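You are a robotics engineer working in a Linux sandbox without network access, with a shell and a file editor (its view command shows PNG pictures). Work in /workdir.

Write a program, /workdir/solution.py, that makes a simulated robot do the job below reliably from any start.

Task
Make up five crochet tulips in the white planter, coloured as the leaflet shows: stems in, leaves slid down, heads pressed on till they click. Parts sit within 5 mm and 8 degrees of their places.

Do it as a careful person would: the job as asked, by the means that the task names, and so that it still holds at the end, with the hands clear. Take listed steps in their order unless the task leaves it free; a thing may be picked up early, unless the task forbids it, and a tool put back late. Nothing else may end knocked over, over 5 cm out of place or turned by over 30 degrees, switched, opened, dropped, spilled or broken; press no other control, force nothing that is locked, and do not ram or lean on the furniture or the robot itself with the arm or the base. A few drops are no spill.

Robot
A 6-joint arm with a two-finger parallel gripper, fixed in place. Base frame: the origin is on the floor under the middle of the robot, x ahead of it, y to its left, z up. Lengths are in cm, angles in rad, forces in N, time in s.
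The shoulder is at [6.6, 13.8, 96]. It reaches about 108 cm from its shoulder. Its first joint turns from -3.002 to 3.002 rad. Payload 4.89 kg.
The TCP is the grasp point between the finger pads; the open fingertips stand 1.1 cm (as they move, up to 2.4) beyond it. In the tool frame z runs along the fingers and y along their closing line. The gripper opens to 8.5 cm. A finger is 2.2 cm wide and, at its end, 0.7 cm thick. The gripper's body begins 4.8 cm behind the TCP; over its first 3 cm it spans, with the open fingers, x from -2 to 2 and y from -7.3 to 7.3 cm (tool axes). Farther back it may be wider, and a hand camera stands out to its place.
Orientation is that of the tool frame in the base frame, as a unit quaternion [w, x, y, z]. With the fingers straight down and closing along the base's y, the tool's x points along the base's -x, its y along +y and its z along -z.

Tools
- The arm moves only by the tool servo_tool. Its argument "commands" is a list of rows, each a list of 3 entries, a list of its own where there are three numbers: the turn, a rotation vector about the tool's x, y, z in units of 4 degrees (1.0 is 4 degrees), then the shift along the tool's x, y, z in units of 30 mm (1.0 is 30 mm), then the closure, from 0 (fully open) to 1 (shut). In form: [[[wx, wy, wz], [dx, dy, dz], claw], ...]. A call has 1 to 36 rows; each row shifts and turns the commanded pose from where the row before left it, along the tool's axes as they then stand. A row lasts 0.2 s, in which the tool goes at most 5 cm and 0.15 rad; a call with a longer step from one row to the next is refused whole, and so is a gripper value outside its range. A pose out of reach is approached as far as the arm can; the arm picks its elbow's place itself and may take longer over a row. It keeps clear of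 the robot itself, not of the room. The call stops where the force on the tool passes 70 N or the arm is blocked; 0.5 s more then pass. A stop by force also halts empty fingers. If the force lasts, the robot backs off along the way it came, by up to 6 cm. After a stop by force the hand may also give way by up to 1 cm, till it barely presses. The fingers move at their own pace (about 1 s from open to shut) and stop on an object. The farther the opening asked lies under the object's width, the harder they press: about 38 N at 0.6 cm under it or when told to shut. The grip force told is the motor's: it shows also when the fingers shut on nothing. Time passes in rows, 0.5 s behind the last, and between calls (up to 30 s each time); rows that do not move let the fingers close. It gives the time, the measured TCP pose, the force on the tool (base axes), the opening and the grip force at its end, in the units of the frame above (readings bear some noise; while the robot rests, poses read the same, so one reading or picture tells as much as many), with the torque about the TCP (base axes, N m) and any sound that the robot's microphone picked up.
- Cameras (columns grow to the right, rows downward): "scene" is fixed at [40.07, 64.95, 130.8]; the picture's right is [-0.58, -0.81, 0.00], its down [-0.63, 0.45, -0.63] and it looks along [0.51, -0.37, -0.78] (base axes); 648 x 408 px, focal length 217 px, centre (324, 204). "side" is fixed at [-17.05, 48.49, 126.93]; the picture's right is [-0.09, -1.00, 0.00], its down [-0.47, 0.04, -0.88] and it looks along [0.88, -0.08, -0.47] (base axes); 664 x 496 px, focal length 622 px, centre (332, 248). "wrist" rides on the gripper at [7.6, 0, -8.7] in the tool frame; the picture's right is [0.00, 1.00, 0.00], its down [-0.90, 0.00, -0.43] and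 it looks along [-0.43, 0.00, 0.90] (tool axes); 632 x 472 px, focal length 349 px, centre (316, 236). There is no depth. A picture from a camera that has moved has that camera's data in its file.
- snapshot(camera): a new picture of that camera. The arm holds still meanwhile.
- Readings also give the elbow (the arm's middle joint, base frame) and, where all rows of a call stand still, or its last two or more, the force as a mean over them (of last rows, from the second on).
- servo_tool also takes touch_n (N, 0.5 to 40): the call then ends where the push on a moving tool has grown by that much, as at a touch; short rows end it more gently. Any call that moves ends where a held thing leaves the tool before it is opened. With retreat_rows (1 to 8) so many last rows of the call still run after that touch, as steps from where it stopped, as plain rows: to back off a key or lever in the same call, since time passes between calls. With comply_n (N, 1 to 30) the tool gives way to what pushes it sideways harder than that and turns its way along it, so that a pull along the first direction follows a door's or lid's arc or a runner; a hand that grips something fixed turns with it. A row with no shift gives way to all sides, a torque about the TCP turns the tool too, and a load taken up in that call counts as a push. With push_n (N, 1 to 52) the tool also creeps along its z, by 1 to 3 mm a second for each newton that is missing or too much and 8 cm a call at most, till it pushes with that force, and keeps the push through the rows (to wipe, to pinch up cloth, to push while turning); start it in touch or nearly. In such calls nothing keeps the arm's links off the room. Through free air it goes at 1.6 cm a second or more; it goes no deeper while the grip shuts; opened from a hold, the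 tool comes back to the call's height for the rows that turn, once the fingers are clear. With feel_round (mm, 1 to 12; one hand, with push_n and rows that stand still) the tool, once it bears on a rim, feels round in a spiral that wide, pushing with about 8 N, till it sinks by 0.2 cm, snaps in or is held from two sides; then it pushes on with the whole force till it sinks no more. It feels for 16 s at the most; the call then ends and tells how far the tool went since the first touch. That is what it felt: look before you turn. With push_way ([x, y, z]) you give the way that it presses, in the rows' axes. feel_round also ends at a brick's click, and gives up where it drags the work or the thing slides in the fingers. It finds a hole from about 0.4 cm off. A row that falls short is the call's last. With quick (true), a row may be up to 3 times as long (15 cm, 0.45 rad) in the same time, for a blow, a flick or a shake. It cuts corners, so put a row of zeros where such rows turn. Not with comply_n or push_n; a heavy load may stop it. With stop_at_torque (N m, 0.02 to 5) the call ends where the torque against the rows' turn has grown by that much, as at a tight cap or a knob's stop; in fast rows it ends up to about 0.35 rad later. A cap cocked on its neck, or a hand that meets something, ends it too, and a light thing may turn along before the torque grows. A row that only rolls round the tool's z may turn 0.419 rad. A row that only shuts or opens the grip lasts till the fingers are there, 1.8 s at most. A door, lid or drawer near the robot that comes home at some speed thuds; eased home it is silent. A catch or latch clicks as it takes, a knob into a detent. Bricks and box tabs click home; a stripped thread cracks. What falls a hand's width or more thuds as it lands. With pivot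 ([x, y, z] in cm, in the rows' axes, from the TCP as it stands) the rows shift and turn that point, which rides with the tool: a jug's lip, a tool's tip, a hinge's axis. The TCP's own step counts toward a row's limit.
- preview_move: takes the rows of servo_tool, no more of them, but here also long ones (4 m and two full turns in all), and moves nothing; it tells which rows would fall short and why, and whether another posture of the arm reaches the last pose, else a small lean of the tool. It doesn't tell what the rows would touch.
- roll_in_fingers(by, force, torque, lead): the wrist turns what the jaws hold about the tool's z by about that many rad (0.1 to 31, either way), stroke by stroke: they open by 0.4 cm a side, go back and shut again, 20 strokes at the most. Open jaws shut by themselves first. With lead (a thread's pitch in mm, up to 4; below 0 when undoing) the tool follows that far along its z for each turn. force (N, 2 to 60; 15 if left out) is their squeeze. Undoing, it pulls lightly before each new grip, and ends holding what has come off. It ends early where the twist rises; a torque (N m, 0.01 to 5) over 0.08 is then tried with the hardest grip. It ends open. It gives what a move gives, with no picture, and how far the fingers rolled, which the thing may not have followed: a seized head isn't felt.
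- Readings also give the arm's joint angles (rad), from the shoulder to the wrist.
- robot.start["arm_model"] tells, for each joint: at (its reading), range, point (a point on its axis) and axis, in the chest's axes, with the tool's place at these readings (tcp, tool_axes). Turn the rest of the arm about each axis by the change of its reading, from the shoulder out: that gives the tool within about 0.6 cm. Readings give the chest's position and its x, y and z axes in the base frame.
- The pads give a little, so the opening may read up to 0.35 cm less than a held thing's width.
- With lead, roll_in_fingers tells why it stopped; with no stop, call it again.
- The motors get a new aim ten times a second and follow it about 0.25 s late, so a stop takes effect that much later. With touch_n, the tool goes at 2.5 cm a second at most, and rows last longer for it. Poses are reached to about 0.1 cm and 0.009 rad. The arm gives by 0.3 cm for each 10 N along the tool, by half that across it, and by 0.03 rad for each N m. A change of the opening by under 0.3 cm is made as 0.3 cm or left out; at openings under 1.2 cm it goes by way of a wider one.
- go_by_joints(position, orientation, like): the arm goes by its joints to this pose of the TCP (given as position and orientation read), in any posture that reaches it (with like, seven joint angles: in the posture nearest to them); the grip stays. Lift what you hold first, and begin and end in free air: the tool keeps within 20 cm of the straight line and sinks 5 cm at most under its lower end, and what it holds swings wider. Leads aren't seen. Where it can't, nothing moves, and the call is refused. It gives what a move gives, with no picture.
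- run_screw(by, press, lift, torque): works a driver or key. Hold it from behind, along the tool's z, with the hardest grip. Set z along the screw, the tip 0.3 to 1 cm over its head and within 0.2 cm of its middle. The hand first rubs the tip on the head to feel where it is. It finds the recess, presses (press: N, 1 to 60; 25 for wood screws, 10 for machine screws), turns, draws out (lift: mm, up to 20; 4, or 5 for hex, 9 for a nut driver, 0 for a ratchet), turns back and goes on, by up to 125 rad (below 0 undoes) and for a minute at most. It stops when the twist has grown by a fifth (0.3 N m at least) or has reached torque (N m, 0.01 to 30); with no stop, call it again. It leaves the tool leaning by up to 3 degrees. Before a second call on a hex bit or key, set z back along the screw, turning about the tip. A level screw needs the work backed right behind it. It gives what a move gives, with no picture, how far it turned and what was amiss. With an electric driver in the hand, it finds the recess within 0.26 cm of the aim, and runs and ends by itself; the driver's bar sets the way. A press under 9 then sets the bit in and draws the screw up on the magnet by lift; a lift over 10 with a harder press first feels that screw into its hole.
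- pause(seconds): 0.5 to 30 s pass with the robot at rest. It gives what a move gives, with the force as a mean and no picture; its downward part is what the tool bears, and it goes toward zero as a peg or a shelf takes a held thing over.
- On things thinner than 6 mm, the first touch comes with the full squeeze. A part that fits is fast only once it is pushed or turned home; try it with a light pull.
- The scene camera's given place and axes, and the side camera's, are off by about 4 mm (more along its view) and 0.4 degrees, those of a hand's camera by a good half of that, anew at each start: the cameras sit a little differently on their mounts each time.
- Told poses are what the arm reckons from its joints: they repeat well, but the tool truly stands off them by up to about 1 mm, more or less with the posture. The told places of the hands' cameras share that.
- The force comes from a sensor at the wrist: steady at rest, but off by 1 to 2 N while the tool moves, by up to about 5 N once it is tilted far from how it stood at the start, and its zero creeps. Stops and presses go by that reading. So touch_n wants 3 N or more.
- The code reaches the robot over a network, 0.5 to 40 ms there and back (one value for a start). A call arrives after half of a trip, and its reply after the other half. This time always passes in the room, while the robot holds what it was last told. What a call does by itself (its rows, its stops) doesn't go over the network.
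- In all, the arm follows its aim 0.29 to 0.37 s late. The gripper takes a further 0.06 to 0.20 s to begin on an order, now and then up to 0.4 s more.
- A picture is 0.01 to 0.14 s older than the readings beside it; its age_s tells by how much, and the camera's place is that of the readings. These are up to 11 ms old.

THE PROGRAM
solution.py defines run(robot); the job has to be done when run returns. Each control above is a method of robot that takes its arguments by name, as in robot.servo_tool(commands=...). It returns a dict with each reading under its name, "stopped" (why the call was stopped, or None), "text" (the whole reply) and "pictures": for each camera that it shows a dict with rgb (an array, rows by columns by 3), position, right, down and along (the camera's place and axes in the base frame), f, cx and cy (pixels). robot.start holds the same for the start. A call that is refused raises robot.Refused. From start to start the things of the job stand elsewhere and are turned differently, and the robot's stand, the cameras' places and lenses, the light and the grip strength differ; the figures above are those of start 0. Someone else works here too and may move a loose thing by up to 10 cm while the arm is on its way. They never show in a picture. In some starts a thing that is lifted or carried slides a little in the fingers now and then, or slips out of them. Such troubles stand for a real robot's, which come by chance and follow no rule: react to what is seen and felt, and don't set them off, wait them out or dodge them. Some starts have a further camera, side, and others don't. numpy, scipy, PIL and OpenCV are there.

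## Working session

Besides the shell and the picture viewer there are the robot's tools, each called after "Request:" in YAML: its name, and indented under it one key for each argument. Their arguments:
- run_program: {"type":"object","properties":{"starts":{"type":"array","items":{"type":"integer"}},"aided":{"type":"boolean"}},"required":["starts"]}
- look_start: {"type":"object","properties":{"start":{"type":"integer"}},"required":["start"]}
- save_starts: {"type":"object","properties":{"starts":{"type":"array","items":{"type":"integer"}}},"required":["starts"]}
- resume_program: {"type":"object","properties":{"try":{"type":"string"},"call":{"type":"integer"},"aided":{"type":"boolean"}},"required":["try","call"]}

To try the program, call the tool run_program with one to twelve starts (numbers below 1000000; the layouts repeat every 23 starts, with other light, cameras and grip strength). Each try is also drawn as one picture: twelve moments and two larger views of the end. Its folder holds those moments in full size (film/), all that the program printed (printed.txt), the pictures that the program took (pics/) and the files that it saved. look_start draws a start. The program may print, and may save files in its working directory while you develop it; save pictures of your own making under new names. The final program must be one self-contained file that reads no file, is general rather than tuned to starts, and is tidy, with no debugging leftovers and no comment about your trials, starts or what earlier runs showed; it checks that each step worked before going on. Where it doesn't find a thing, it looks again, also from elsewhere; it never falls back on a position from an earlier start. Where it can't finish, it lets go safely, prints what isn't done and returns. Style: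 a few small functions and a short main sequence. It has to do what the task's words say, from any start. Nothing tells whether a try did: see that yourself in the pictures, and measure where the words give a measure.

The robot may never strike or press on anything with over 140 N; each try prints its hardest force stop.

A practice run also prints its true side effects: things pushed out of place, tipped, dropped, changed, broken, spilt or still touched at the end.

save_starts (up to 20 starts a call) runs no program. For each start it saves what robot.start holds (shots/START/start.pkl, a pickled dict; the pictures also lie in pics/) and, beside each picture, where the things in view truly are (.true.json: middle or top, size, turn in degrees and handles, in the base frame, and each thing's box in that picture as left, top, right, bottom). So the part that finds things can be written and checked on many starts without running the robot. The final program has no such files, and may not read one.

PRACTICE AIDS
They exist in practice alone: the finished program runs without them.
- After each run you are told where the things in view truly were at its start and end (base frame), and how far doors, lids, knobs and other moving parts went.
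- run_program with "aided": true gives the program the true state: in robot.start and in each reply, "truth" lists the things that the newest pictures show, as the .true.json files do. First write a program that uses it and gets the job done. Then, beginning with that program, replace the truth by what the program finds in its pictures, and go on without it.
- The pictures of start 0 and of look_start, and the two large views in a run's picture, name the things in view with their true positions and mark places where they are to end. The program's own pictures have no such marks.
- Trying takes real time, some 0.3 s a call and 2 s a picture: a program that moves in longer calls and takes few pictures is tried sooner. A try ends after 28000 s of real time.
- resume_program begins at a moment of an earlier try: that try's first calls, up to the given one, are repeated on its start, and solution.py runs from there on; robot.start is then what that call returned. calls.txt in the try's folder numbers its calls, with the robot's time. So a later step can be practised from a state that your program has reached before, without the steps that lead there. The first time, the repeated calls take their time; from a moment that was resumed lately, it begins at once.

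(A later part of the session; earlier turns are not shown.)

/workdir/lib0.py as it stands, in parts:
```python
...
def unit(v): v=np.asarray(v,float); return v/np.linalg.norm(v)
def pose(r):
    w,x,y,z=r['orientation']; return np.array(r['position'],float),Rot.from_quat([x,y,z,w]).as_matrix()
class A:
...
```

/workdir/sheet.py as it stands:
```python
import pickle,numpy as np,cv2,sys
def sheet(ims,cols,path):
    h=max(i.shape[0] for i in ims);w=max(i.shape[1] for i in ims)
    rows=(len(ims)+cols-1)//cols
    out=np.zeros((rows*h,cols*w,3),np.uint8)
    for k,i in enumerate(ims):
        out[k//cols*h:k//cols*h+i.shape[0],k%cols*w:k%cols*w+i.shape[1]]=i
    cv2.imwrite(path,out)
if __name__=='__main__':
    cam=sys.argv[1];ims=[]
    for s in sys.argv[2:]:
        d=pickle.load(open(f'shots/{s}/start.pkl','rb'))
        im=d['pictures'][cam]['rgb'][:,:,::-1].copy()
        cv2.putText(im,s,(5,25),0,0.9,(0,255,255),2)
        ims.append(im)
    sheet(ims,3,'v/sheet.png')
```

View /workdir/v/sheet.png

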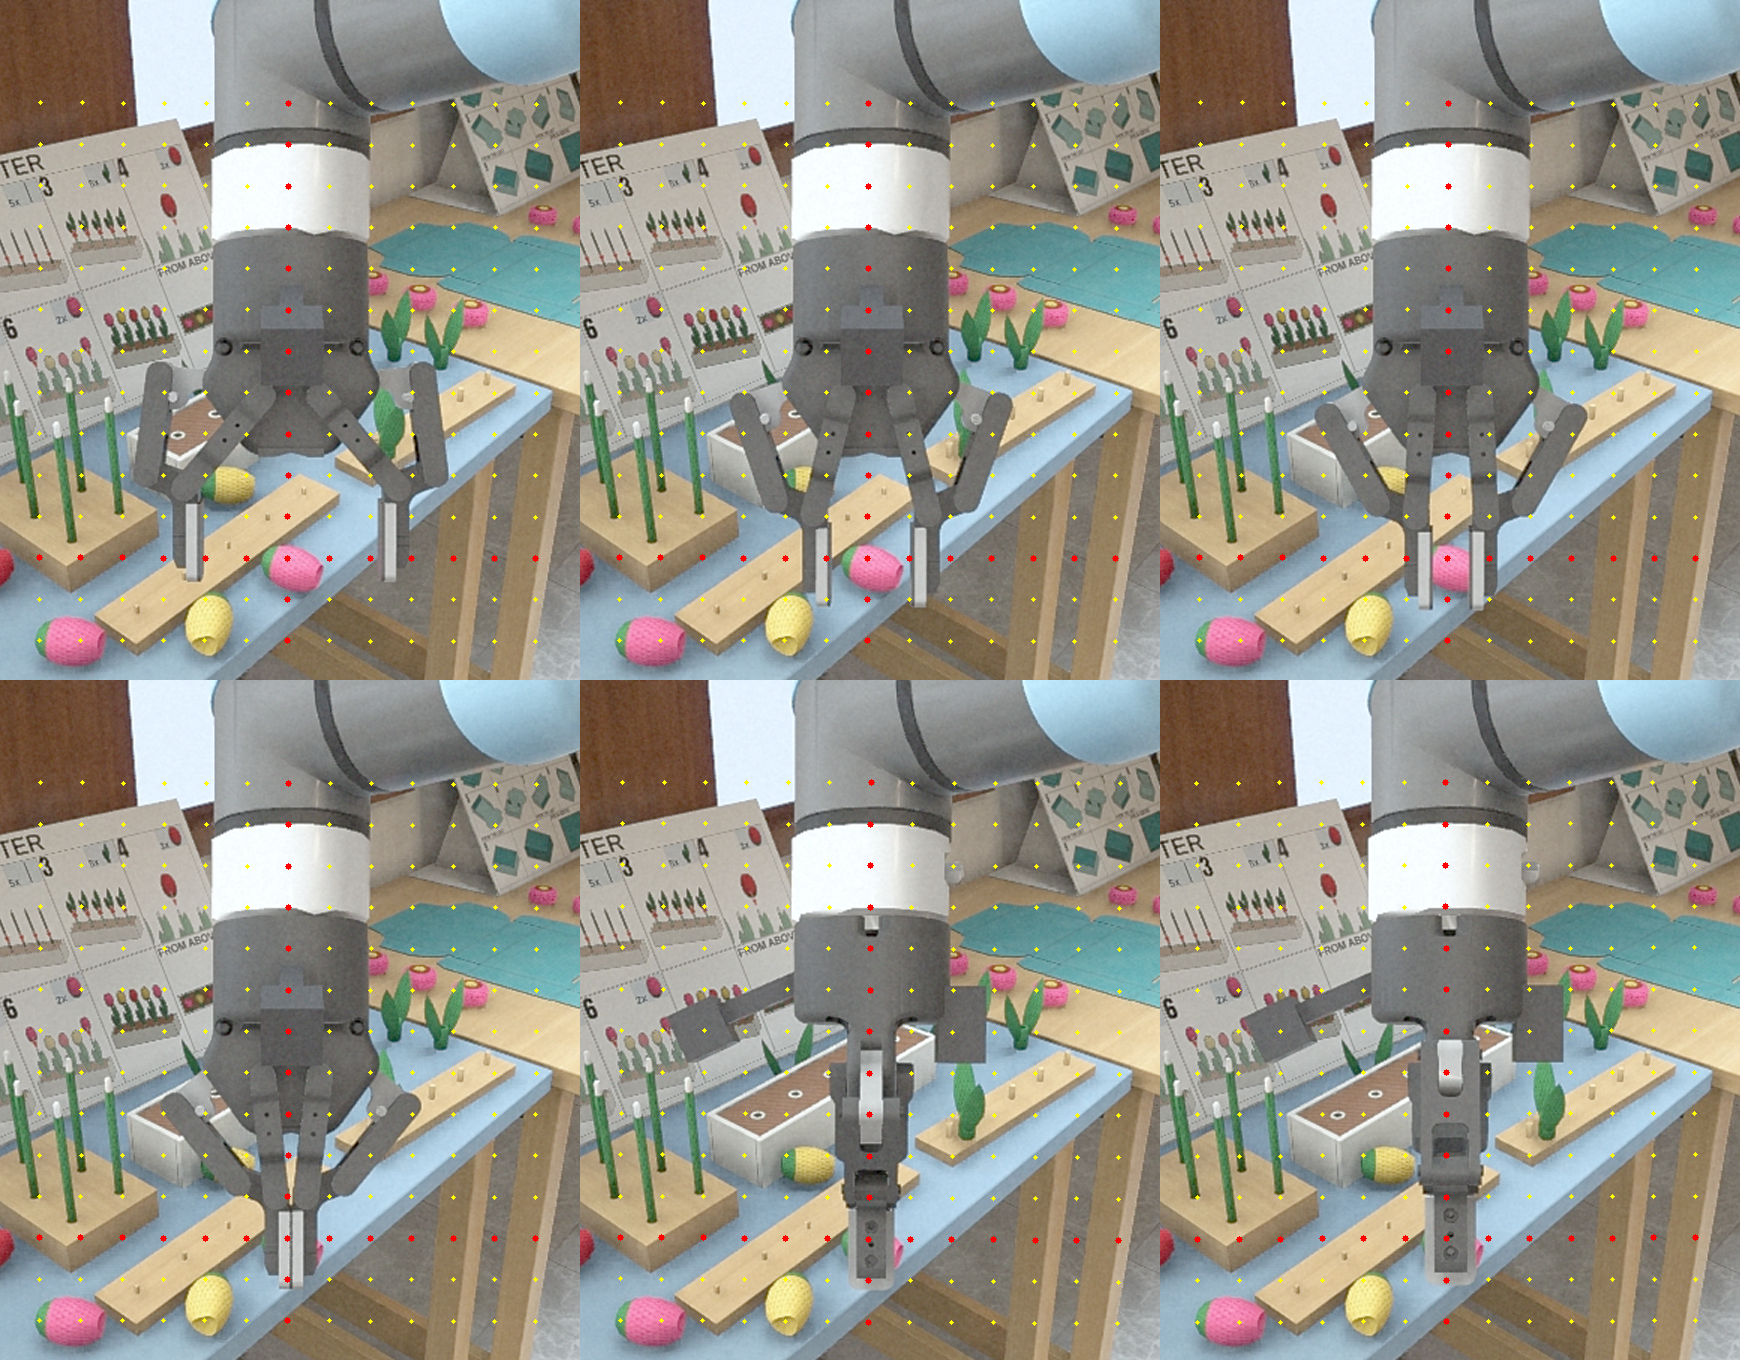

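View /workdir/v/s2.png

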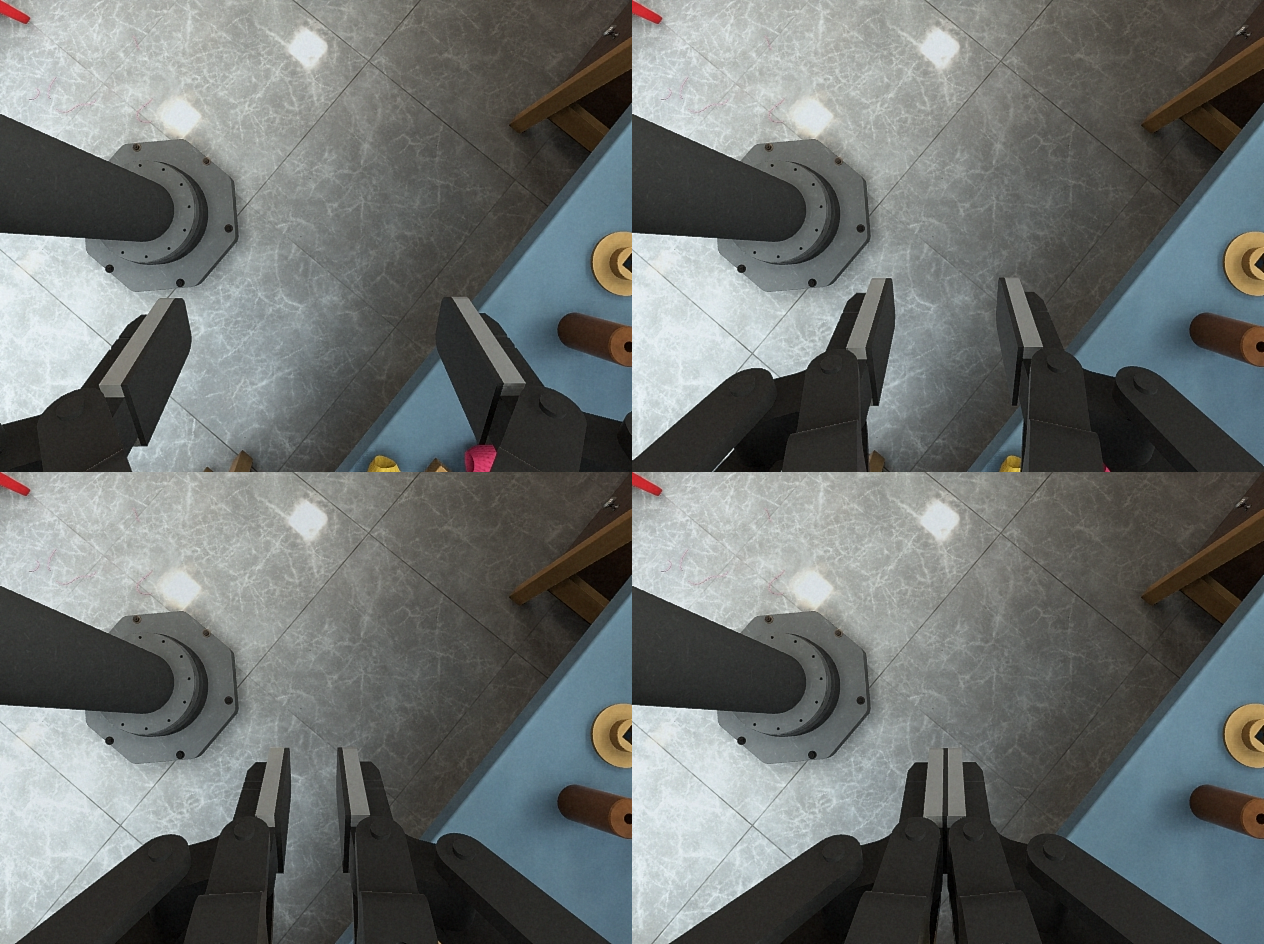

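```bash
cd /workdir && cat >> lib0.py <<'E'
Z=np.array([0,0,1.])
BASE=np.array([6.,0,96.]); UPPER,FORE,SIDE,LINK,TOOL=42.5,39.2,13.4,10.,24.2
def fk(q):
    r=np.array([np.cos(q[0]),np.sin(q[0]),0]); n=np.cross(Z,r)
    psi=q[1]+q[2]-q[3]
    e=r*np.cos(psi)-Z*np.sin(psi)
    t=(-Z*np.cos(psi)-r*np.sin(psi))*np.sin(q[4])+n*np.cos(q[4])
    x=-e*np.cos(q[5])-np.cross(t,e)*np.sin(q[5])
    w=BASE+UPPER*(r*np.sin(q[1])+Z*np.cos(q[1]))+FORE*(r*np.sin(q[1]+q[2])+Z*np.cos(q[1]+q[2]))
    return w+SIDE*n+LINK*e+TOOL*t,np.stack([x,np.cross(t,x),t],1)
def joints(r): return np.delete(np.array(r['joint angles']),2)
E
cat lib0.py > solution.py; cat >> solution.py <<'E'
def run(robot):
    a=A(robot); out=[]
    c=np.array([67.2,45.3,74.]); u=unit([1,-1,0]); v=unit([1,1,0]); z=Z
    def look(t,al,ri,d):
        r=a.look(t,al,ri,d); out.append((a.last,r['pictures']['wrist'],r['truth']))
        p,R=fk(joints(a.last)); p1,R1=pose(a.last)
        print('   fk err',np.round(p-p1,2),np.round(Rot.from_matrix(R1.T@R).as_rotvec(),4),a.last['chest position'])
    look(c+z*5,-z+0.3*v,-u,26)
    print('truth' in a.last)
    for k in range(14):
        r=robot.servo_tool(commands=[[[0,0,0],[0,0,-0.01],0]]); print(r['position'],r['joint angles'])
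    for k in range(8):
        r=robot.servo_tool(commands=[[[0,0,0],[0,0,-0.5*(-1)**k],0]]); print(r['position'],r['orientation'])
    a.last=r
    look(c+z*5,-z+0.3*u,v,26)
    look(c+z*5,-z+0.8*v,-u,26)
    look(c+z*5,-z-0.3*u,-v,26)
    look(c+z*5,-z-0.3*u+0.3*v,-v-u,26)
    look(c+z*5,-z+0.3*u+0.3*v,v-u,24)
    L=np.array([60,32.1,79.5])
    look(L+z*1,-z,-u,21)
    look(L+z*1,-z*0.55+[0,1,0],[-1,0,0],19)
    look(L+z*1,-z*0.55+[0.7,0.7,0],[-1,1,0],19)
    look(L+z*1,-z*0.55+[1,0,0],[0,1,0],19)
    look(L+z*6,-z,-u,24)
    H=np.array([40.7,46.5,75.8])
    look(H,-z,-u,26)
    look(H,-z+0.2*v,-u,19)
    look(H,-z+0.7*u+0.3*v,v,19)
    look(H,-z-0.7*u+0.3*v,-v,19)
    look(H+z*10,-z,-u,24)
    S=np.array([51,61.4,83])
    look(S,-z*0.6+v,-u,24)
    look(S,-z*0.6+v+0.6*u,-u,24)
    look(S,-z+0.2*v,-u,26)
    look(c+z*5+v*8,-z+0.6*v,-u,42)
    pickle.dump(out,open('geo.pkl','wb'))
E
```

```text
(no output)
```

Request:
run_program:
  starts: [0]
  aided: true

```text
start 0: the program ran to its end; ended at 74 s after 62 calls; force stops 0; side effects: none; picture: runs/006_start0/film.png
truly, at the start (base frame, cm): white planter middle [67.2, 45.3, 76.7], turned -45.0 degrees; tulip stem middle [47.3, 61.4, 81.5], turned -135.0 degrees; leaf pair middle [72.3, 49.5, 78.1], turned -50.0 degrees; tulip stem middle [51.0, 57.7, 81.5], turned -135.0 degrees; leaf pair middle [60.0, 32.1, 79.5], turned -178.0 degrees; tulip stem middle [51.0, 65.1, 81.5], turned -135.0 degrees; leaf pair middle [80.9, 33.8, 78.1], turned -128.0 degrees; tulip stem middle [54.7, 61.4, 81.5], turned -135.0 degrees; leaf pair middle [83.4, 26.9, 78.1], turned -31.0 degrees; tulip stem middle [56.5, 66.9, 81.5], turned -135.0 degrees; leaf pair middle [80.8, 21.7, 78.1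], turned 131.0 degrees; pink tulip head middle [36.7, 60.5, 75.8], turned 78.0 degrees; yellow tulip head middle [55.9, 48.1, 75.8], turned 13.0 degrees; red tulip head middle [45.3, 68.7, 75.8], turned 129.0 degrees; yellow tulip head middle [37.8, 49.9, 75.8], turned -100.0 degrees; pink tulip head middle [43.6, 43.1, 75.8], turned 62.0 degrees
truly, at the end (base frame, cm): white planter middle [67.2, 45.3, 76.7], turned -45.0 degrees; tulip stem middle [47.3, 61.4, 81.5], turned -135.0 degrees; leaf pair middle [72.3, 49.5, 78.1], turned -50.0 degrees; tulip stem middle [51.0, 57.7, 81.5], turned -135.0 degrees; leaf pair middle [60.0, 32.1, 79.5], turned -178.0 degrees; tulip stem middle [51.0, 65.1, 81.5], turned -135.0 degrees; leaf pair middle [80.9, 33.8, 78.1], turned -128.0 degrees; tulip stem middle [54.7, 61.4, 81.5], turned -135.0 degrees; leaf pair middle [83.4, 26.9, 78.1], turned -31.0 degrees; tulip stem middle [56.5, 66.9, 81.5], turned -135.0 degrees; leaf pair middle [80.8, 21.7, 78.1], turned 131.0 degrees; pink tulip head middle [36.7, 60.5, 75.8], turned 78.0 degrees; yellow tulip head middle [55.9, 48.1, 75.8], turned 13.0 degrees; red tulip head middle [45.3, 68.7, 75.8], turned 129.0 degrees; yellow tulip head middle [37.8, 49.9, 75.8], turned -100.0 degrees; pink tulip head middle [43.6, 43.1, 75.8], turned 62.0 degrees
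0, 95.99]
move err [-0.052  0.022 -0.014] [-0.0001 -0.0017  0.0009] None 31.9 []
   fk err [ 0.09 -0.07  0.11] [ 0.0012  0.0015 -0.0003] [-0.01, 0.01, 95.99]
move err [ 0.06  -0.039  0.028] [ 0.0001  0.0045 -0.0028] None 33.9 []
   fk err [ 0.08 -0.09  0.02] [ 0.0005 -0.0018  0.0032] [-0.01, 0.0, 95.99]
move err [-0.08   0.02  -0.051] [0.002  0.0004 0.    ] None 37.4 []
   fk err [ 0.02 -0.01 -0.03] [ 0.0002 -0.0003  0.0004] [-0.01, 0.0, 95.99]
move err [0.096 0.006 0.004] [-0.001   0.0002  0.0002] None 39.6 []
   fk err [ 0.01 -0.08 -0.03] [-0.0014  0.001   0.0006] [-0.01, 0.0, 95.99]
move err [-0.02  -0.001  0.003] [ 0.0027 -0.0052 -0.0053] None 42.5 []
   fk err [-0.01  0.02 -0.01] [ 0.0008 -0.0005  0.0016] [-0.01, 0.0, 95.99]
move err [-0.002 -0.022  0.03 ] [-0.0019  0.0013  0.0063] None 44.6 []
   fk err [ 0.04 -0.01  0.04] [ 0.0004 -0.0008 -0.0001] [-0.01, 0.0, 95.99]
move err [-0.001  0.    -0.017] [ 0.0019 -0.0033 -0.0006] None 46.6 []
   fk err [-0.04 -0.03  0.02] [ 0.0004 -0.0003 -0.0018] [-0.02, -0.01, 95.99]
move err [0.016 0.076 0.004] [ 0.003  -0.001  -0.0054] None 49.5 []
   fk err [-0.02  0.04 -0.03] [-0.0004 -0.0009 -0.0018] [-0.01, 0.0, 95.99]
move err [-0.004  0.006 -0.046] [-0.0032  0.0056 -0.0003] None 52.0 []
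   fk err [-0.01  0.08  0.02] [ 0.0005 -0.0016 -0.0003] [-0.01, 0.0, 95.99]
move err [ 0.031 -0.029  0.055] [ 0.0036 -0.0004  0.0039] None 53.2 []
   fk err [-0.04  0.08  0.05] [-0.0001 -0.0001 -0.0018] [-0.01, 0.0, 95.99]
move err [-0.065  0.013  0.017] [-0.0033  0.0009 -0.0033] None 56.5 []
   fk err [-0.01 -0.04 -0.01] [ 0.0017 -0.0007 -0.0008] [-0.01, 0.0, 95.99]
move err [ 0.023 -0.035 -0.073] [-0.0059 -0.0011 -0.0004] None 61.9 []
   fk err [ 0.02 -0.07 -0.06] [-0.0022  0.0023  0.0022] [-0.01, 0.0, 95.99]
move err [-0.034 -0.024  0.094] [-0.0033 -0.0053  0.0004] None 65.4 []
   fk err [ 0.04 -0.02  0.06] [ 0.0003 -0.0006  0.    ] [-0.01, 0.0, 95.99]
move err [ 0.003  0.063 -0.077] [0.009  0.0026 0.0003] None 67.8 []
   fk err [-0.06  0.01 -0.04] [-0.0016  0.001  -0.0018] [-0.01, 0.0, 95.99]
move err [ 0.004 -0.057  0.076] [-0.0021  0.0009 -0.0019] None 69.3 []
   fk err [-0.05 -0.02 -0.03] [-0.0002  0.0019 -0.0024] [-0.02, 0.01, 95.99]
move err [-0.028 -0.028 -0.119] [-0.0024  0.0009 -0.0051] None 71.7 []
   fk err [-0.06  0.    0.12] [ 0.0002 -0.0023 -0.0012] [0.0, 0.01, 95.99]
move err [-0.044 -0.104  0.06 ] [ 0.0003  0.0004 -0.002 ] None 74.1 []
   fk err [-0.03  0.04  0.08] [-0.0007 -0.0022  0.0009] [-0.01, 0.0, 95.99]
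```

```bash
cd /workdir && sed -n 3,25p runs/006_start0/printed.txt; python3 -c "
import pickle,cv2
from sheet import sheet
o=pickle.load(open('runs/006_start0/geo.pkl','rb'))
sheet([o[i][1]['rgb'][:,:,::-1] for i in (6,7,8,9,12,13,16,17,19)],3,'v/sheet.png')"
```

```text
True
[66.35, 44.39, 94.09] [0.469, 0.754, 0.0, 1.011, 1.618, 1.618, -0.309]
[66.35, 44.41, 94.19] [0.469, 0.752, 0.0, 1.009, 1.616, 1.618, -0.309]
[66.35, 44.41, 94.19] [0.469, 0.752, 0.0, 1.009, 1.616, 1.618, -0.309]
[66.35, 44.41, 94.19] [0.469, 0.752, 0.0, 1.009, 1.616, 1.618, -0.309]
[66.35, 44.39, 94.3] [0.469, 0.752, 0.0, 1.007, 1.614, 1.618, -0.309]
[66.35, 44.39, 94.3] [0.469, 0.752, 0.0, 1.007, 1.614, 1.618, -0.309]
[66.35, 44.39, 94.3] [0.469, 0.752, 0.0, 1.007, 1.614, 1.618, -0.309]
[66.37, 44.39, 94.4] [0.469, 0.752, 0.0, 1.005, 1.611, 1.618, -0.309]
[66.37, 44.39, 94.39] [0.469, 0.752, 0.0, 1.005, 1.613, 1.618, -0.309]
[66.37, 44.39, 94.4] [0.469, 0.752, 0.0, 1.005, 1.613, 1.618, -0.309]
[66.37, 44.39, 94.4] [0.469, 0.752, 0.0, 1.005, 1.613, 1.618, -0.309]
[66.38, 44.4, 94.5] [0.469, 0.75, 0.0, 1.004, 1.609, 1.618, -0.309]
[66.38, 44.4, 94.49] [0.469, 0.752, 0.0, 1.004, 1.609, 1.618, -0.309]
[66.38, 44.4, 94.5] [0.469, 0.752, 0.0, 1.004, 1.609, 1.618, -0.309]
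[66.5, 44.62, 96.01] [-0.071, -0.38, 0.922, -0.029]
[66.44, 44.42, 94.54] [-0.071, -0.38, 0.922, -0.029]
[66.55, 44.59, 96.01] [-0.071, -0.38, 0.922, -0.029]
[66.43, 44.42, 94.57] [-0.071, -0.38, 0.922, -0.029]
[66.55, 44.57, 96.03] [-0.071, -0.38, 0.922, -0.029]
[66.44, 44.41, 94.54] [-0.071, -0.38, 0.922, -0.029]
[66.52, 44.56, 96.01] [-0.071, -0.38, 0.922, -0.029]
[66.43, 44.41, 94.55] [-0.071, -0.38, 0.922, -0.029]
```

View /workdir/v/sheet.png

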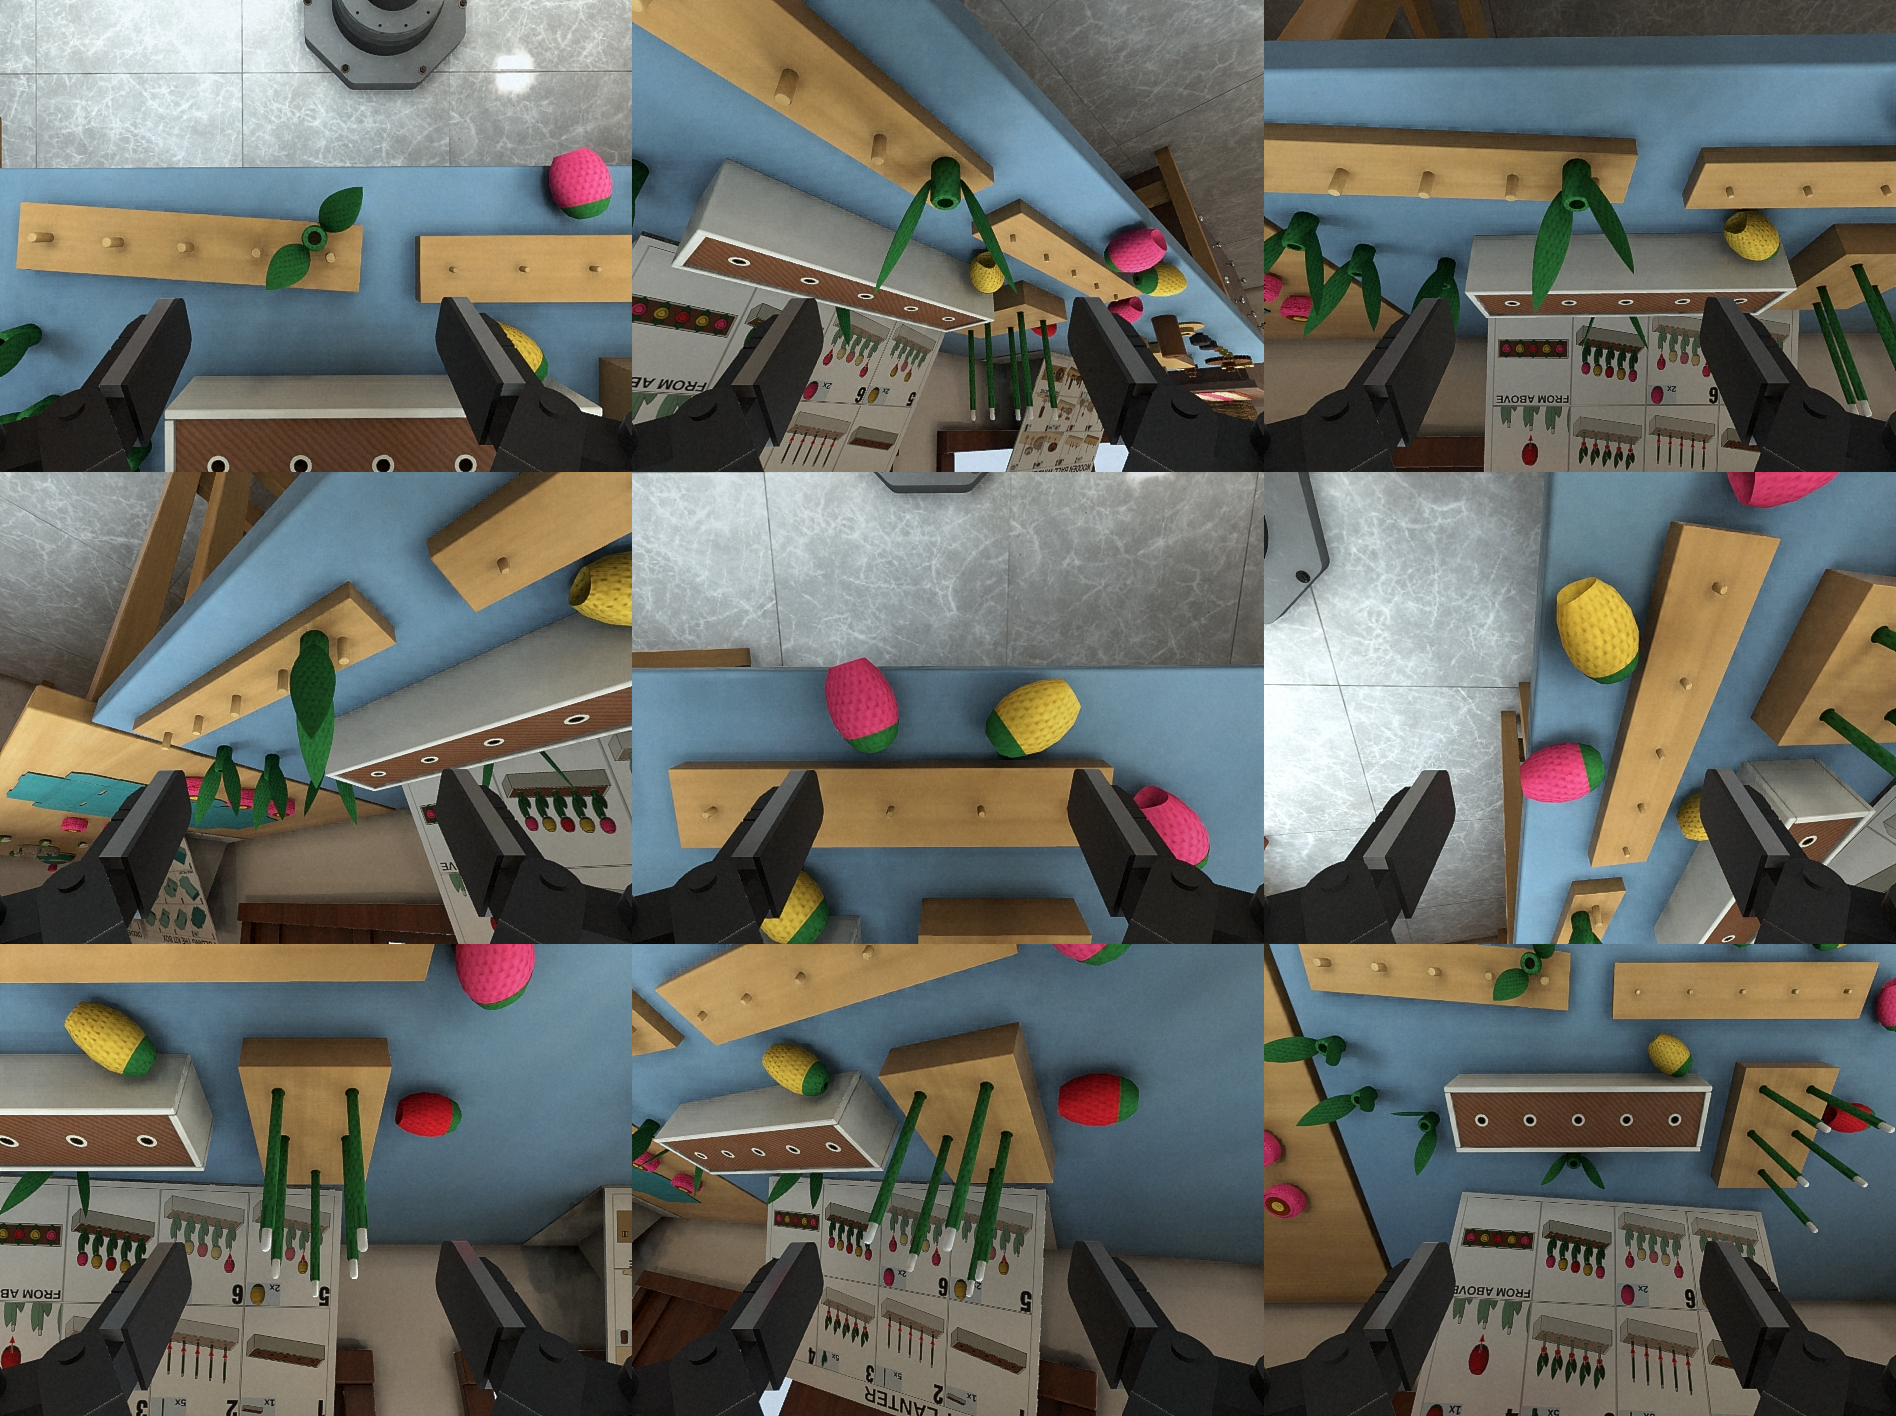

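```bash
cd /workdir && cat > cal.py <<'E'
import pickle,cv2,numpy as np
from lib0 import *
from scipy.optimize import least_squares
from scipy import ndimage as ndi
def rings(rgb):
    f=rgb.astype(np.float32)
    blue=cv2.GaussianBlur(f[:,:,2],(0,0),0.6)
    top=cv2.morphologyEx(blue,cv2.MORPH_TOPHAT,np.ones((13,13)))
    peak=cv2.dilate(top,np.ones((9,9)))
    m=((top>0.45*peak)&(top>25)).astype(np.uint8)
    cs,h=cv2.findContours(m,cv2.RETR_CCOMP,cv2.CHAIN_APPROX_NONE)
    out=[]
    for c,k in zip(cs,h[0]):
        if k[2]<0 or k[3]>=0 or not 16<len(c)<160: continue
        (x,y),(a,b),t=cv2.fitEllipse(c)
        if abs(cv2.contourArea(c)/(np.pi*a*b/4)-1)>0.1 or min(a,b)<0.35*max(a,b): continue
        fill=np.zeros(m.shape,np.uint8); cv2.drawContours(fill,[c],0,1,-1)
        big=cv2.dilate(fill,np.ones((5,5))); rim=(cv2.dilate(big,np.ones((5,5)))-big)>0
        s=np.median(f[rim],0)
        if not(s[0]>1.25*s[1] and s[0]>1.5*s[2] and s[1]>s[2]): continue
        w=np.clip((blue-s[2])/(np.percentile(blue[fill>0],85)-s[2]),0,1)*big
        w[cv2.erode(fill,np.ones((3,3)))>0]=1
        cy,cx=ndi.center_of_mass(w); out.append((cx,cy,max(a,b)))
    return np.array(out).reshape(-1,3)
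def camof(c,d):
    R=np.stack([c['right'],c['down'],c['along']],1); u,s,v=np.linalg.svd(R); R=u@v
    return c['position']+R@d[:3],R@Rot.from_rotvec(d[3:6]).as_matrix()
def proj(c,d,X):
    p,R=camof(c,d); q=(X-p)@R
    return q[...,:2]/q[...,2:]*c['f']+[c['cx']-0.5,c['cy']-0.5]
def holes(x): return x[:3]+np.arange(-2,3)[:,None]*x[4]*np.array([np.cos(x[3]),np.sin(x[3]),0])
if __name__=='__main__':
    o=pickle.load(open('runs/006_start0/geo.pkl','rb'))
    x0=np.r_[67.2,45.3,79.2,-np.pi/4,5,np.zeros(6)]
    obs=[]
    for i,(r,c,t) in enumerate(o):
        g=rings(c['rgb']); P=proj(c,x0[5:],holes(x0)); n=0
        for u in g:
            k=np.argmin(np.linalg.norm(P-u[:2],axis=1))
            if np.linalg.norm(P[k]-u[:2])<15: obs.append((i,k,u[:2])); n+=1
        print(i,len(g),n,end=' | ')
    def res(x,sel): return np.concatenate([proj(o[i][1],x[5:],holes(x)[k])-u for i,k,u in obs if i in sel]+[x[5:8]/0.3*0.5,x[8:11]/0.005*0.5])
    np.set_printoptions(precision=4,suppress=True,linewidth=150)
    for sel in (range(6),range(20)):
        s=least_squares(res,x0,args=(sel,)); print('\n',s.x,np.std(s.fun)); print(np.sqrt(np.diag(np.linalg.inv(s.jac.T@s.jac)))*np.std(s.fun))
    for j in range(20):
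        e=[proj(o[i][1],s.x[5:],holes(s.x)[k])-u for i,k,u in obs if i==j]
        if e: print(j,np.round(np.mean(e,0),2),np.round(np.std(e,0),2),end=';')
    np.save('cal0.npy',s.x)
    r,c,t=o[0]; p,R=pose(r); pc,Rc=camof(c,np.zeros(6)); print('\n',R.T@(pc-p),R.T@Rc)
E
python3 cal.py
```

```text
0 5 5 | 1 5 5 | 2 5 5 | 3 6 5 | 4 5 5 | 5 5 5 | 6 1 0 | 7 0 0 | 8 0 0 | 9 0 0 | 10 4 4 | 11 0 0 | 12 0 0 | 13 2 2 | 14 0 0 | 15 1 1 | 16 3 2 | 17 2 2 | 18 3 3 | 19 5 5 | 
 [67.1728 45.2487 79.2745 -0.7824  5.2369  0.0756 -0.1808  0.0365  0.0025  0.0012  0.0007] 0.16324415687738603
[0.0029 0.0028 0.0184 0.0015 0.0188 0.0257 0.0251 0.0904 0.0009 0.001  0.0014]

 [67.1732 45.2484 79.2975 -0.7854  5.2032  0.0477 -0.1687  0.1805  0.0025  0.0023  0.0037] 0.18528632708463455
[0.0029 0.0029 0.0102 0.0003 0.0018 0.0109 0.0125 0.0106 0.0004 0.0004 0.0002]
0 [-0.3   0.19] [0.08 0.08];1 [ 0.12 -0.21] [0.07 0.04];2 [-0.14  0.13] [0.11 0.06];3 [ 0.1  -0.09] [0.04 0.07];4 [ 0.17 -0.04] [0.04 0.05];5 [-0.1  -0.13] [0.09 0.09];10 [0.12 0.11] [0.07 0.09];13 [-0.32 -0.13] [0.04 0.14];15 [ 0.02 -0.02] [0. 0.];16 [-0.28 -0.09] [0.02 0.  ];17 [-0.03  0.34] [0.08 0.01];18 [ 0.17 -0.  ] [0.04 0.02];19 [0.28 0.05] [0.04 0.02];
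 [ 7.5654  0.0293 -8.7515] [[-0.0006 -0.9034 -0.4287]
 [ 1.     -0.0003 -0.0007]
 [ 0.0005 -0.4287  0.9034]]
```

```bash
cd /workdir && cat > cs.py <<'E'
import pickle,cv2,numpy as np
from sheet import sheet
# chroma scatter over the start pictures of several starts
ims=[]
for cam in ('wrist','side','scene'):
  H=np.zeros((500,500,3),np.float64);N=np.zeros((500,500))
  srcs=[pickle.load(open(f'shots/{s}/start.pkl','rb'))['pictures'][cam]['rgb'] for s in range(26)] if cam!='wrist' else [c['rgb'] for r,c,t in pickle.load(open('runs/006_start0/geo.pkl','rb'))]
  for rgb in srcs:
    f=cv2.GaussianBlur(rgb.astype(np.float32),(0,0),0.7)+4
    a=np.log(f[...,0]/f[...,1]);b=np.log(f[...,2]/f[...,1])
    i=np.clip(250-b*125,0,499).astype(int);j=np.clip(200+a*125,0,499).astype(int)
    np.add.at(H,(i,j),f/f.max(2,keepdims=True));np.add.at(N,(i,j),1)
  im=(H/np.maximum(N,1)[...,None]*np.clip(np.log1p(N)/7,0,1)[...,None]*255).astype(np.uint8)[...,::-1].copy()
  for k in np.arange(-2,2.6,0.5):
    cv2.line(im,(int(200+k*125),0),(int(200+k*125),499),(60,60,60) if k else (120,120,120));cv2.line(im,(0,int(250-k*125)),(499,int(250-k*125)),(60,60,60) if k else (120,120,120))
  ims.append(im)
sheet(ims,3,'v/sheet.png')
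for s in range(26):
    p=pickle.load(open(f'shots/{s}/start.pkl','rb'))['pictures']
    print(s,np.round(p['wrist']['rgb'][440:470,20:70].mean((0,1))),end=' ')
E
python3 cs.py
```

```text
0 [25. 24. 23.] 1 [34. 32. 30.] 2 [17. 18. 19.] 3 [47. 43. 38.] 4 [22. 19. 16.] 5 [29. 26. 23.] 6 [37. 35. 33.] 7 [25. 25. 24.] 8 [33. 34. 34.] 9 [40. 38. 40.] 10 [20. 18. 16.] 11 [38. 38. 37.] 12 [32. 31. 29.] 13 [39. 41. 44.] 14 [17. 15. 12.] 15 [28. 26. 23.] 16 [11. 10.  8.] 17 [37. 35. 33.] 18 [20. 20. 20.] 19 [22. 21. 18.] 20 [21. 23. 24.] 21 [27. 31. 34.] 22 [35. 35. 37.] 23 [21. 21. 21.] 24 [36. 37. 37.] 25 [35. 31. 28.] 
```

View /workdir/v/sheet.png

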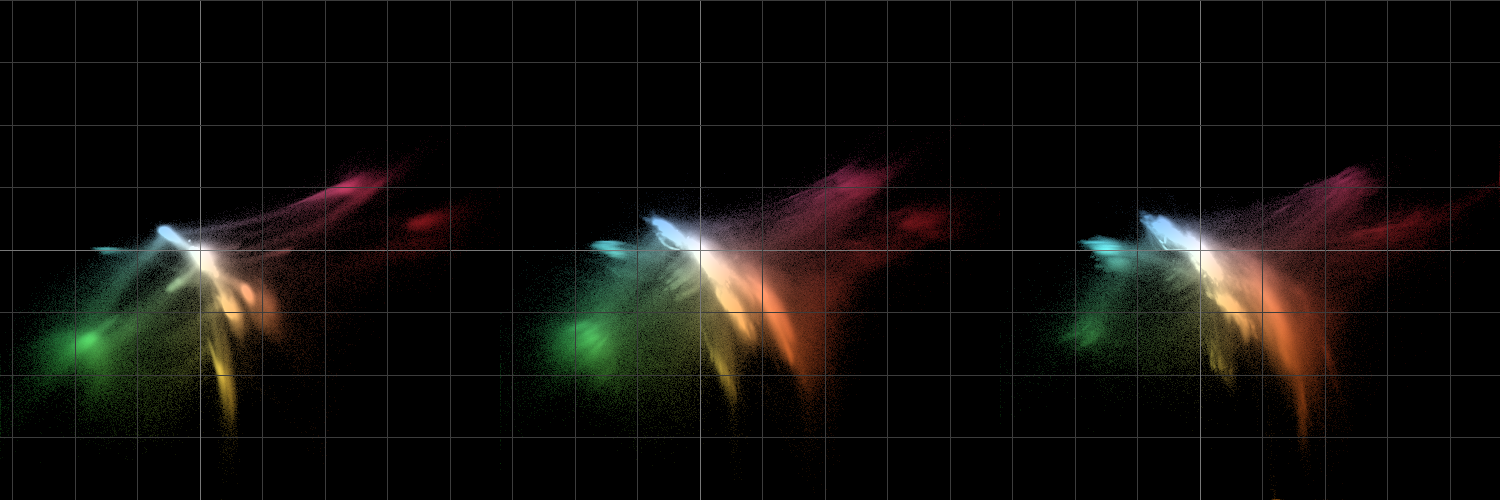

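```bash
cd /workdir && cat > rect.py <<'E'
from cal import *
from sheet import sheet
o=pickle.load(open('runs/006_start0/geo.pkl','rb')); d=np.load('cal0.npy')[5:]
def rect(i,org,ex,ey,xr,yr,s,step=1):
    xs=np.arange(xr[0],xr[1],1/s); ys=np.arange(yr[1],yr[0],-1/s)
    X=np.array(org)+xs[None,:,None]*ex+ys[:,None,None]*ey
    uv=proj(o[i][1],d,X).astype(np.float32)
    im=cv2.remap(o[i][1]['rgb'][:,:,::-1].copy(),uv[...,0],uv[...,1],cv2.INTER_CUBIC)
    im=(255*(im/255.)**0.65).astype(np.uint8)
    for x in np.arange(np.ceil(xr[0]/step)*step,xr[1],step):
        for y in np.arange(np.ceil(yr[0]/step)*step,yr[1],step):
            cv2.circle(im,(int((x-xr[0])*s),int((yr[1]-y)*s)),2,(0,0,255) if abs(x)<1e-6 or abs(y)<1e-6 else (255,255,255),-1)
    return im
if __name__=='__main__':
    a=np.radians(-178); ex=np.array([np.cos(a),np.sin(a),0]); ey=np.cross(Z,ex); L=[60,32.1,75.4]
    h=unit([np.cos(np.radians(62-90)),np.sin(np.radians(62-90)),0])
    sheet([rect(7,L,ex,Z,(-4.5,4.5),(-1,9),60),rect(8,L,ex,Z,(-4.5,4.5),(-1,9),60),rect(6,np.add(L,[0,0,2.4]),ex,ey,(-4.5,4.5),(-5,5),60),
     rect(9,np.add(L,0.85*ex)+Z*1.2,ey,unit(Z+0.45*ex),(-4.5,4.5),(-2,8),60),rect(12,[43.6,43.1,75.8],np.cross(h,Z),h,(-3.6,3.6),(-4,4),75),rect(16,[47.3,61.4,74],unit([1,-1,0]),Z,(-3,10),(1,16),40)],3,'v/sheet.png')
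E
python3 rect.py
```

```text
(no output)
```

View /workdir/v/sheet.png

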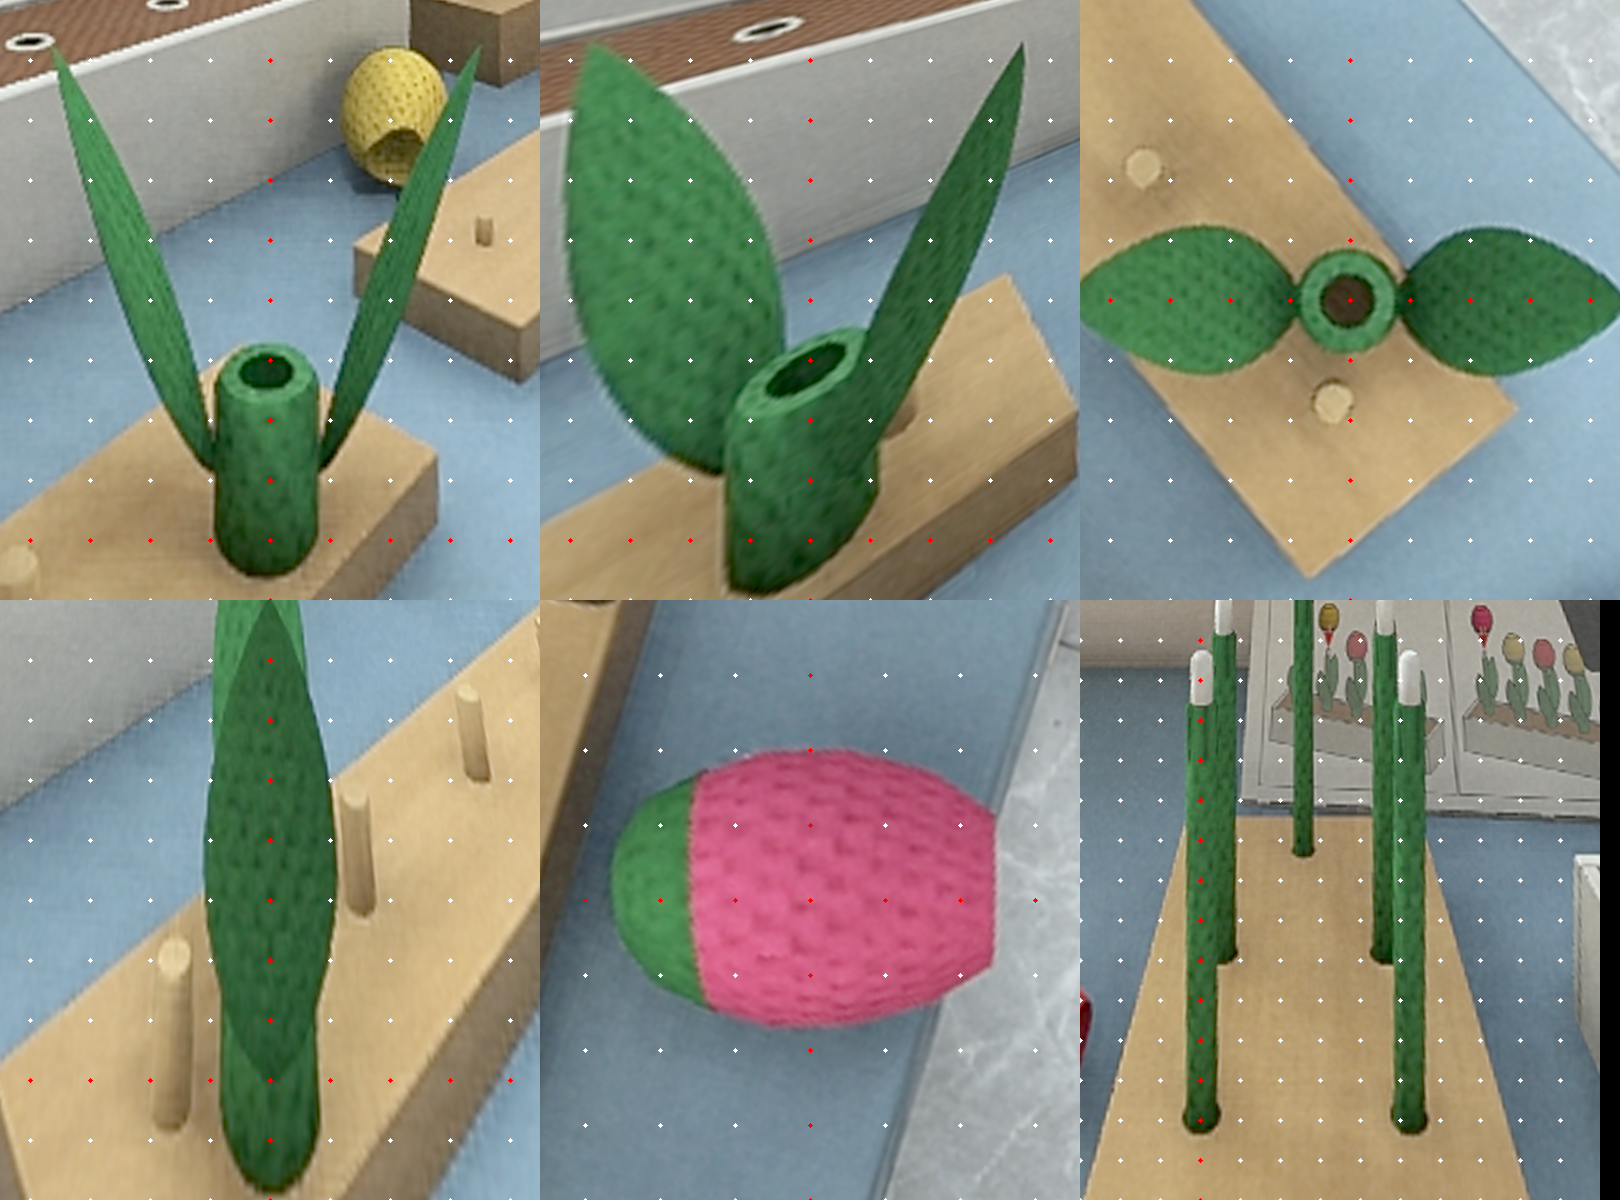

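```bash
cd /workdir && cat >> lib0.py <<'E'
def tool(z,y):
    z=unit(z); y=unit(np.array(y)-z*np.dot(y,z)); return np.stack([np.cross(y,z),y,z],1)
def show(t,r): print(t,r['clock'],r['position'],'F',r['wrist_force'],'M',r['moment'],'gap',r['finger_gap'],r['grasp_force'],r['stopped'],{k:v for k,v in r.items() if k not in ('stopped','text','clock','position','orientation','wrist_force','moment','finger_gap','grasp_force','joint angles','elbow',"joints allow a turn about the tool's z of",'chest position','chest axes','pictures','truth')})
class B(A):
    def move(s,p,R,gap=None,step=3,**k):
        if gap is not None: s.claw=float(np.clip(1-gap/8.5,0,1))
        p0,R0=pose(s.last)
        rv=Rot.from_matrix(R0.T@R).as_rotvec()
        n=int(max(1,np.ceil(np.linalg.norm(p-p0)/step),np.ceil(np.linalg.norm(rv)/0.12)))
        rows=[];Rc=R0
        for i in range(n):
            rows.append([list(rv/n/np.radians(4)),list(Rc.T@(p-p0)/n/3),s.claw])
            Rc=Rc@Rot.from_rotvec(rv/n).as_matrix()
        for i in range(0,n,36): s.last=s.r.servo_tool(commands=rows[i:i+36],**k)
        return s.last
    def grip(s,gap):
        s.claw=float(np.clip(1-gap/8.5,0,1)); s.last=s.r.servo_tool(commands=[[[0,0,0],[0,0,0],s.claw]]); return s.last
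    def snap(s,name=None,near=None):
        s.r.snapshot(camera='wrist'); r=s.r.snapshot(camera='side')
        if name: print('   truth',min([t for t in r['truth'] if name in t['name']],key=lambda t:np.linalg.norm(np.array(t['centre'])-near)))
E
cat lib0.py > solution.py; cat >> solution.py <<'E'
def run(robot):
    a=B(robot)
    c=np.array([67.17,45.25,79.3]); u=unit([1,-1,0]); v=unit([1,1,0]); z=Z
    H=c-10.4*u
    S=np.array([51.0,57.7,88.0]); R=tool(-z,-u)
    a.move(S+z*12,R,2.5); a.move(S,R); a.snap(); show('grip',a.grip(0)); show('lift',a.move(S+z*8,R))
    top=H+z*13.6
    a.move(top+z*3+0.25*u,R); a.snap('stem',top-z*4)
    show('off',a.move(top-z*4+0.25*u,R,step=0.3,touch_n=5)); a.snap('stem',top-z*7)
    a.move(top+z*1,R)
    show('in',a.move(top-z*6,R,step=0.3,touch_n=8)); a.snap('stem',top-z*7)
    show('open',a.grip(2.5)); a.move(top+z*6,R); a.snap('stem',top-z*7)
    L=np.array([60,32.1,75.4]); an=np.radians(-178); ex=np.array([np.cos(an),np.sin(an),0]); Rl=np.stack([ex,np.cross(z,ex),z],1)
    b=unit([2.7,0,7.13]); n=np.array([b[2],0,-b[0]]); gp=np.array([0.85,0,1.15])+b*(3.0+2.4); gR=tool(-b,n)
    if (Rl@gR)[0,0]>0.3 or (Rl@gR)[1,0]>0.3: gR=tool(-b,-n)
    a.move(L+Rl@(gp+b*14),Rl@gR,2.2); a.move(L+Rl@(gp+b*6),Rl@gR); a.snap(); a.move(L+Rl@gp,Rl@gR); show('leaf',a.grip(0)); a.snap('leaf',L)
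    a.move(L+Rl@gp+z*18,Rl@gR); a.snap('leaf',L+z*22)
    Rt=np.stack([-v,np.cross(z,-v),z],1); T=H+z*11.5
    a.move(T+Rt@gp+z*2,Rt@gR);a.move(T+Rt@gp,Rt@gR); a.snap('leaf',T+z*4)
    show('slide',a.move(T+Rt@gp-z*6,Rt@gR,step=0.3,touch_n=5)); a.snap('leaf',T)
    show('open',a.grip(2.2)); a.snap('leaf',H); p,R=pose(a.last); a.move(p-R[:,2]*10,R); a.snap('leaf',H)
    a.move(p+z*10-v*10,R)
    P=np.array([43.6,43.15,75.8]); d=-unit([np.cos(np.radians(-28)),np.sin(np.radians(-28)),0]); 
    d=np.array([np.cos(np.radians(62-90)),np.sin(np.radians(62-90)),0]); d=-d
    print(d)
    a.move(P+z*20,tool(-z,-u),5.2); a.snap()
E
```

```text
(no output)
```

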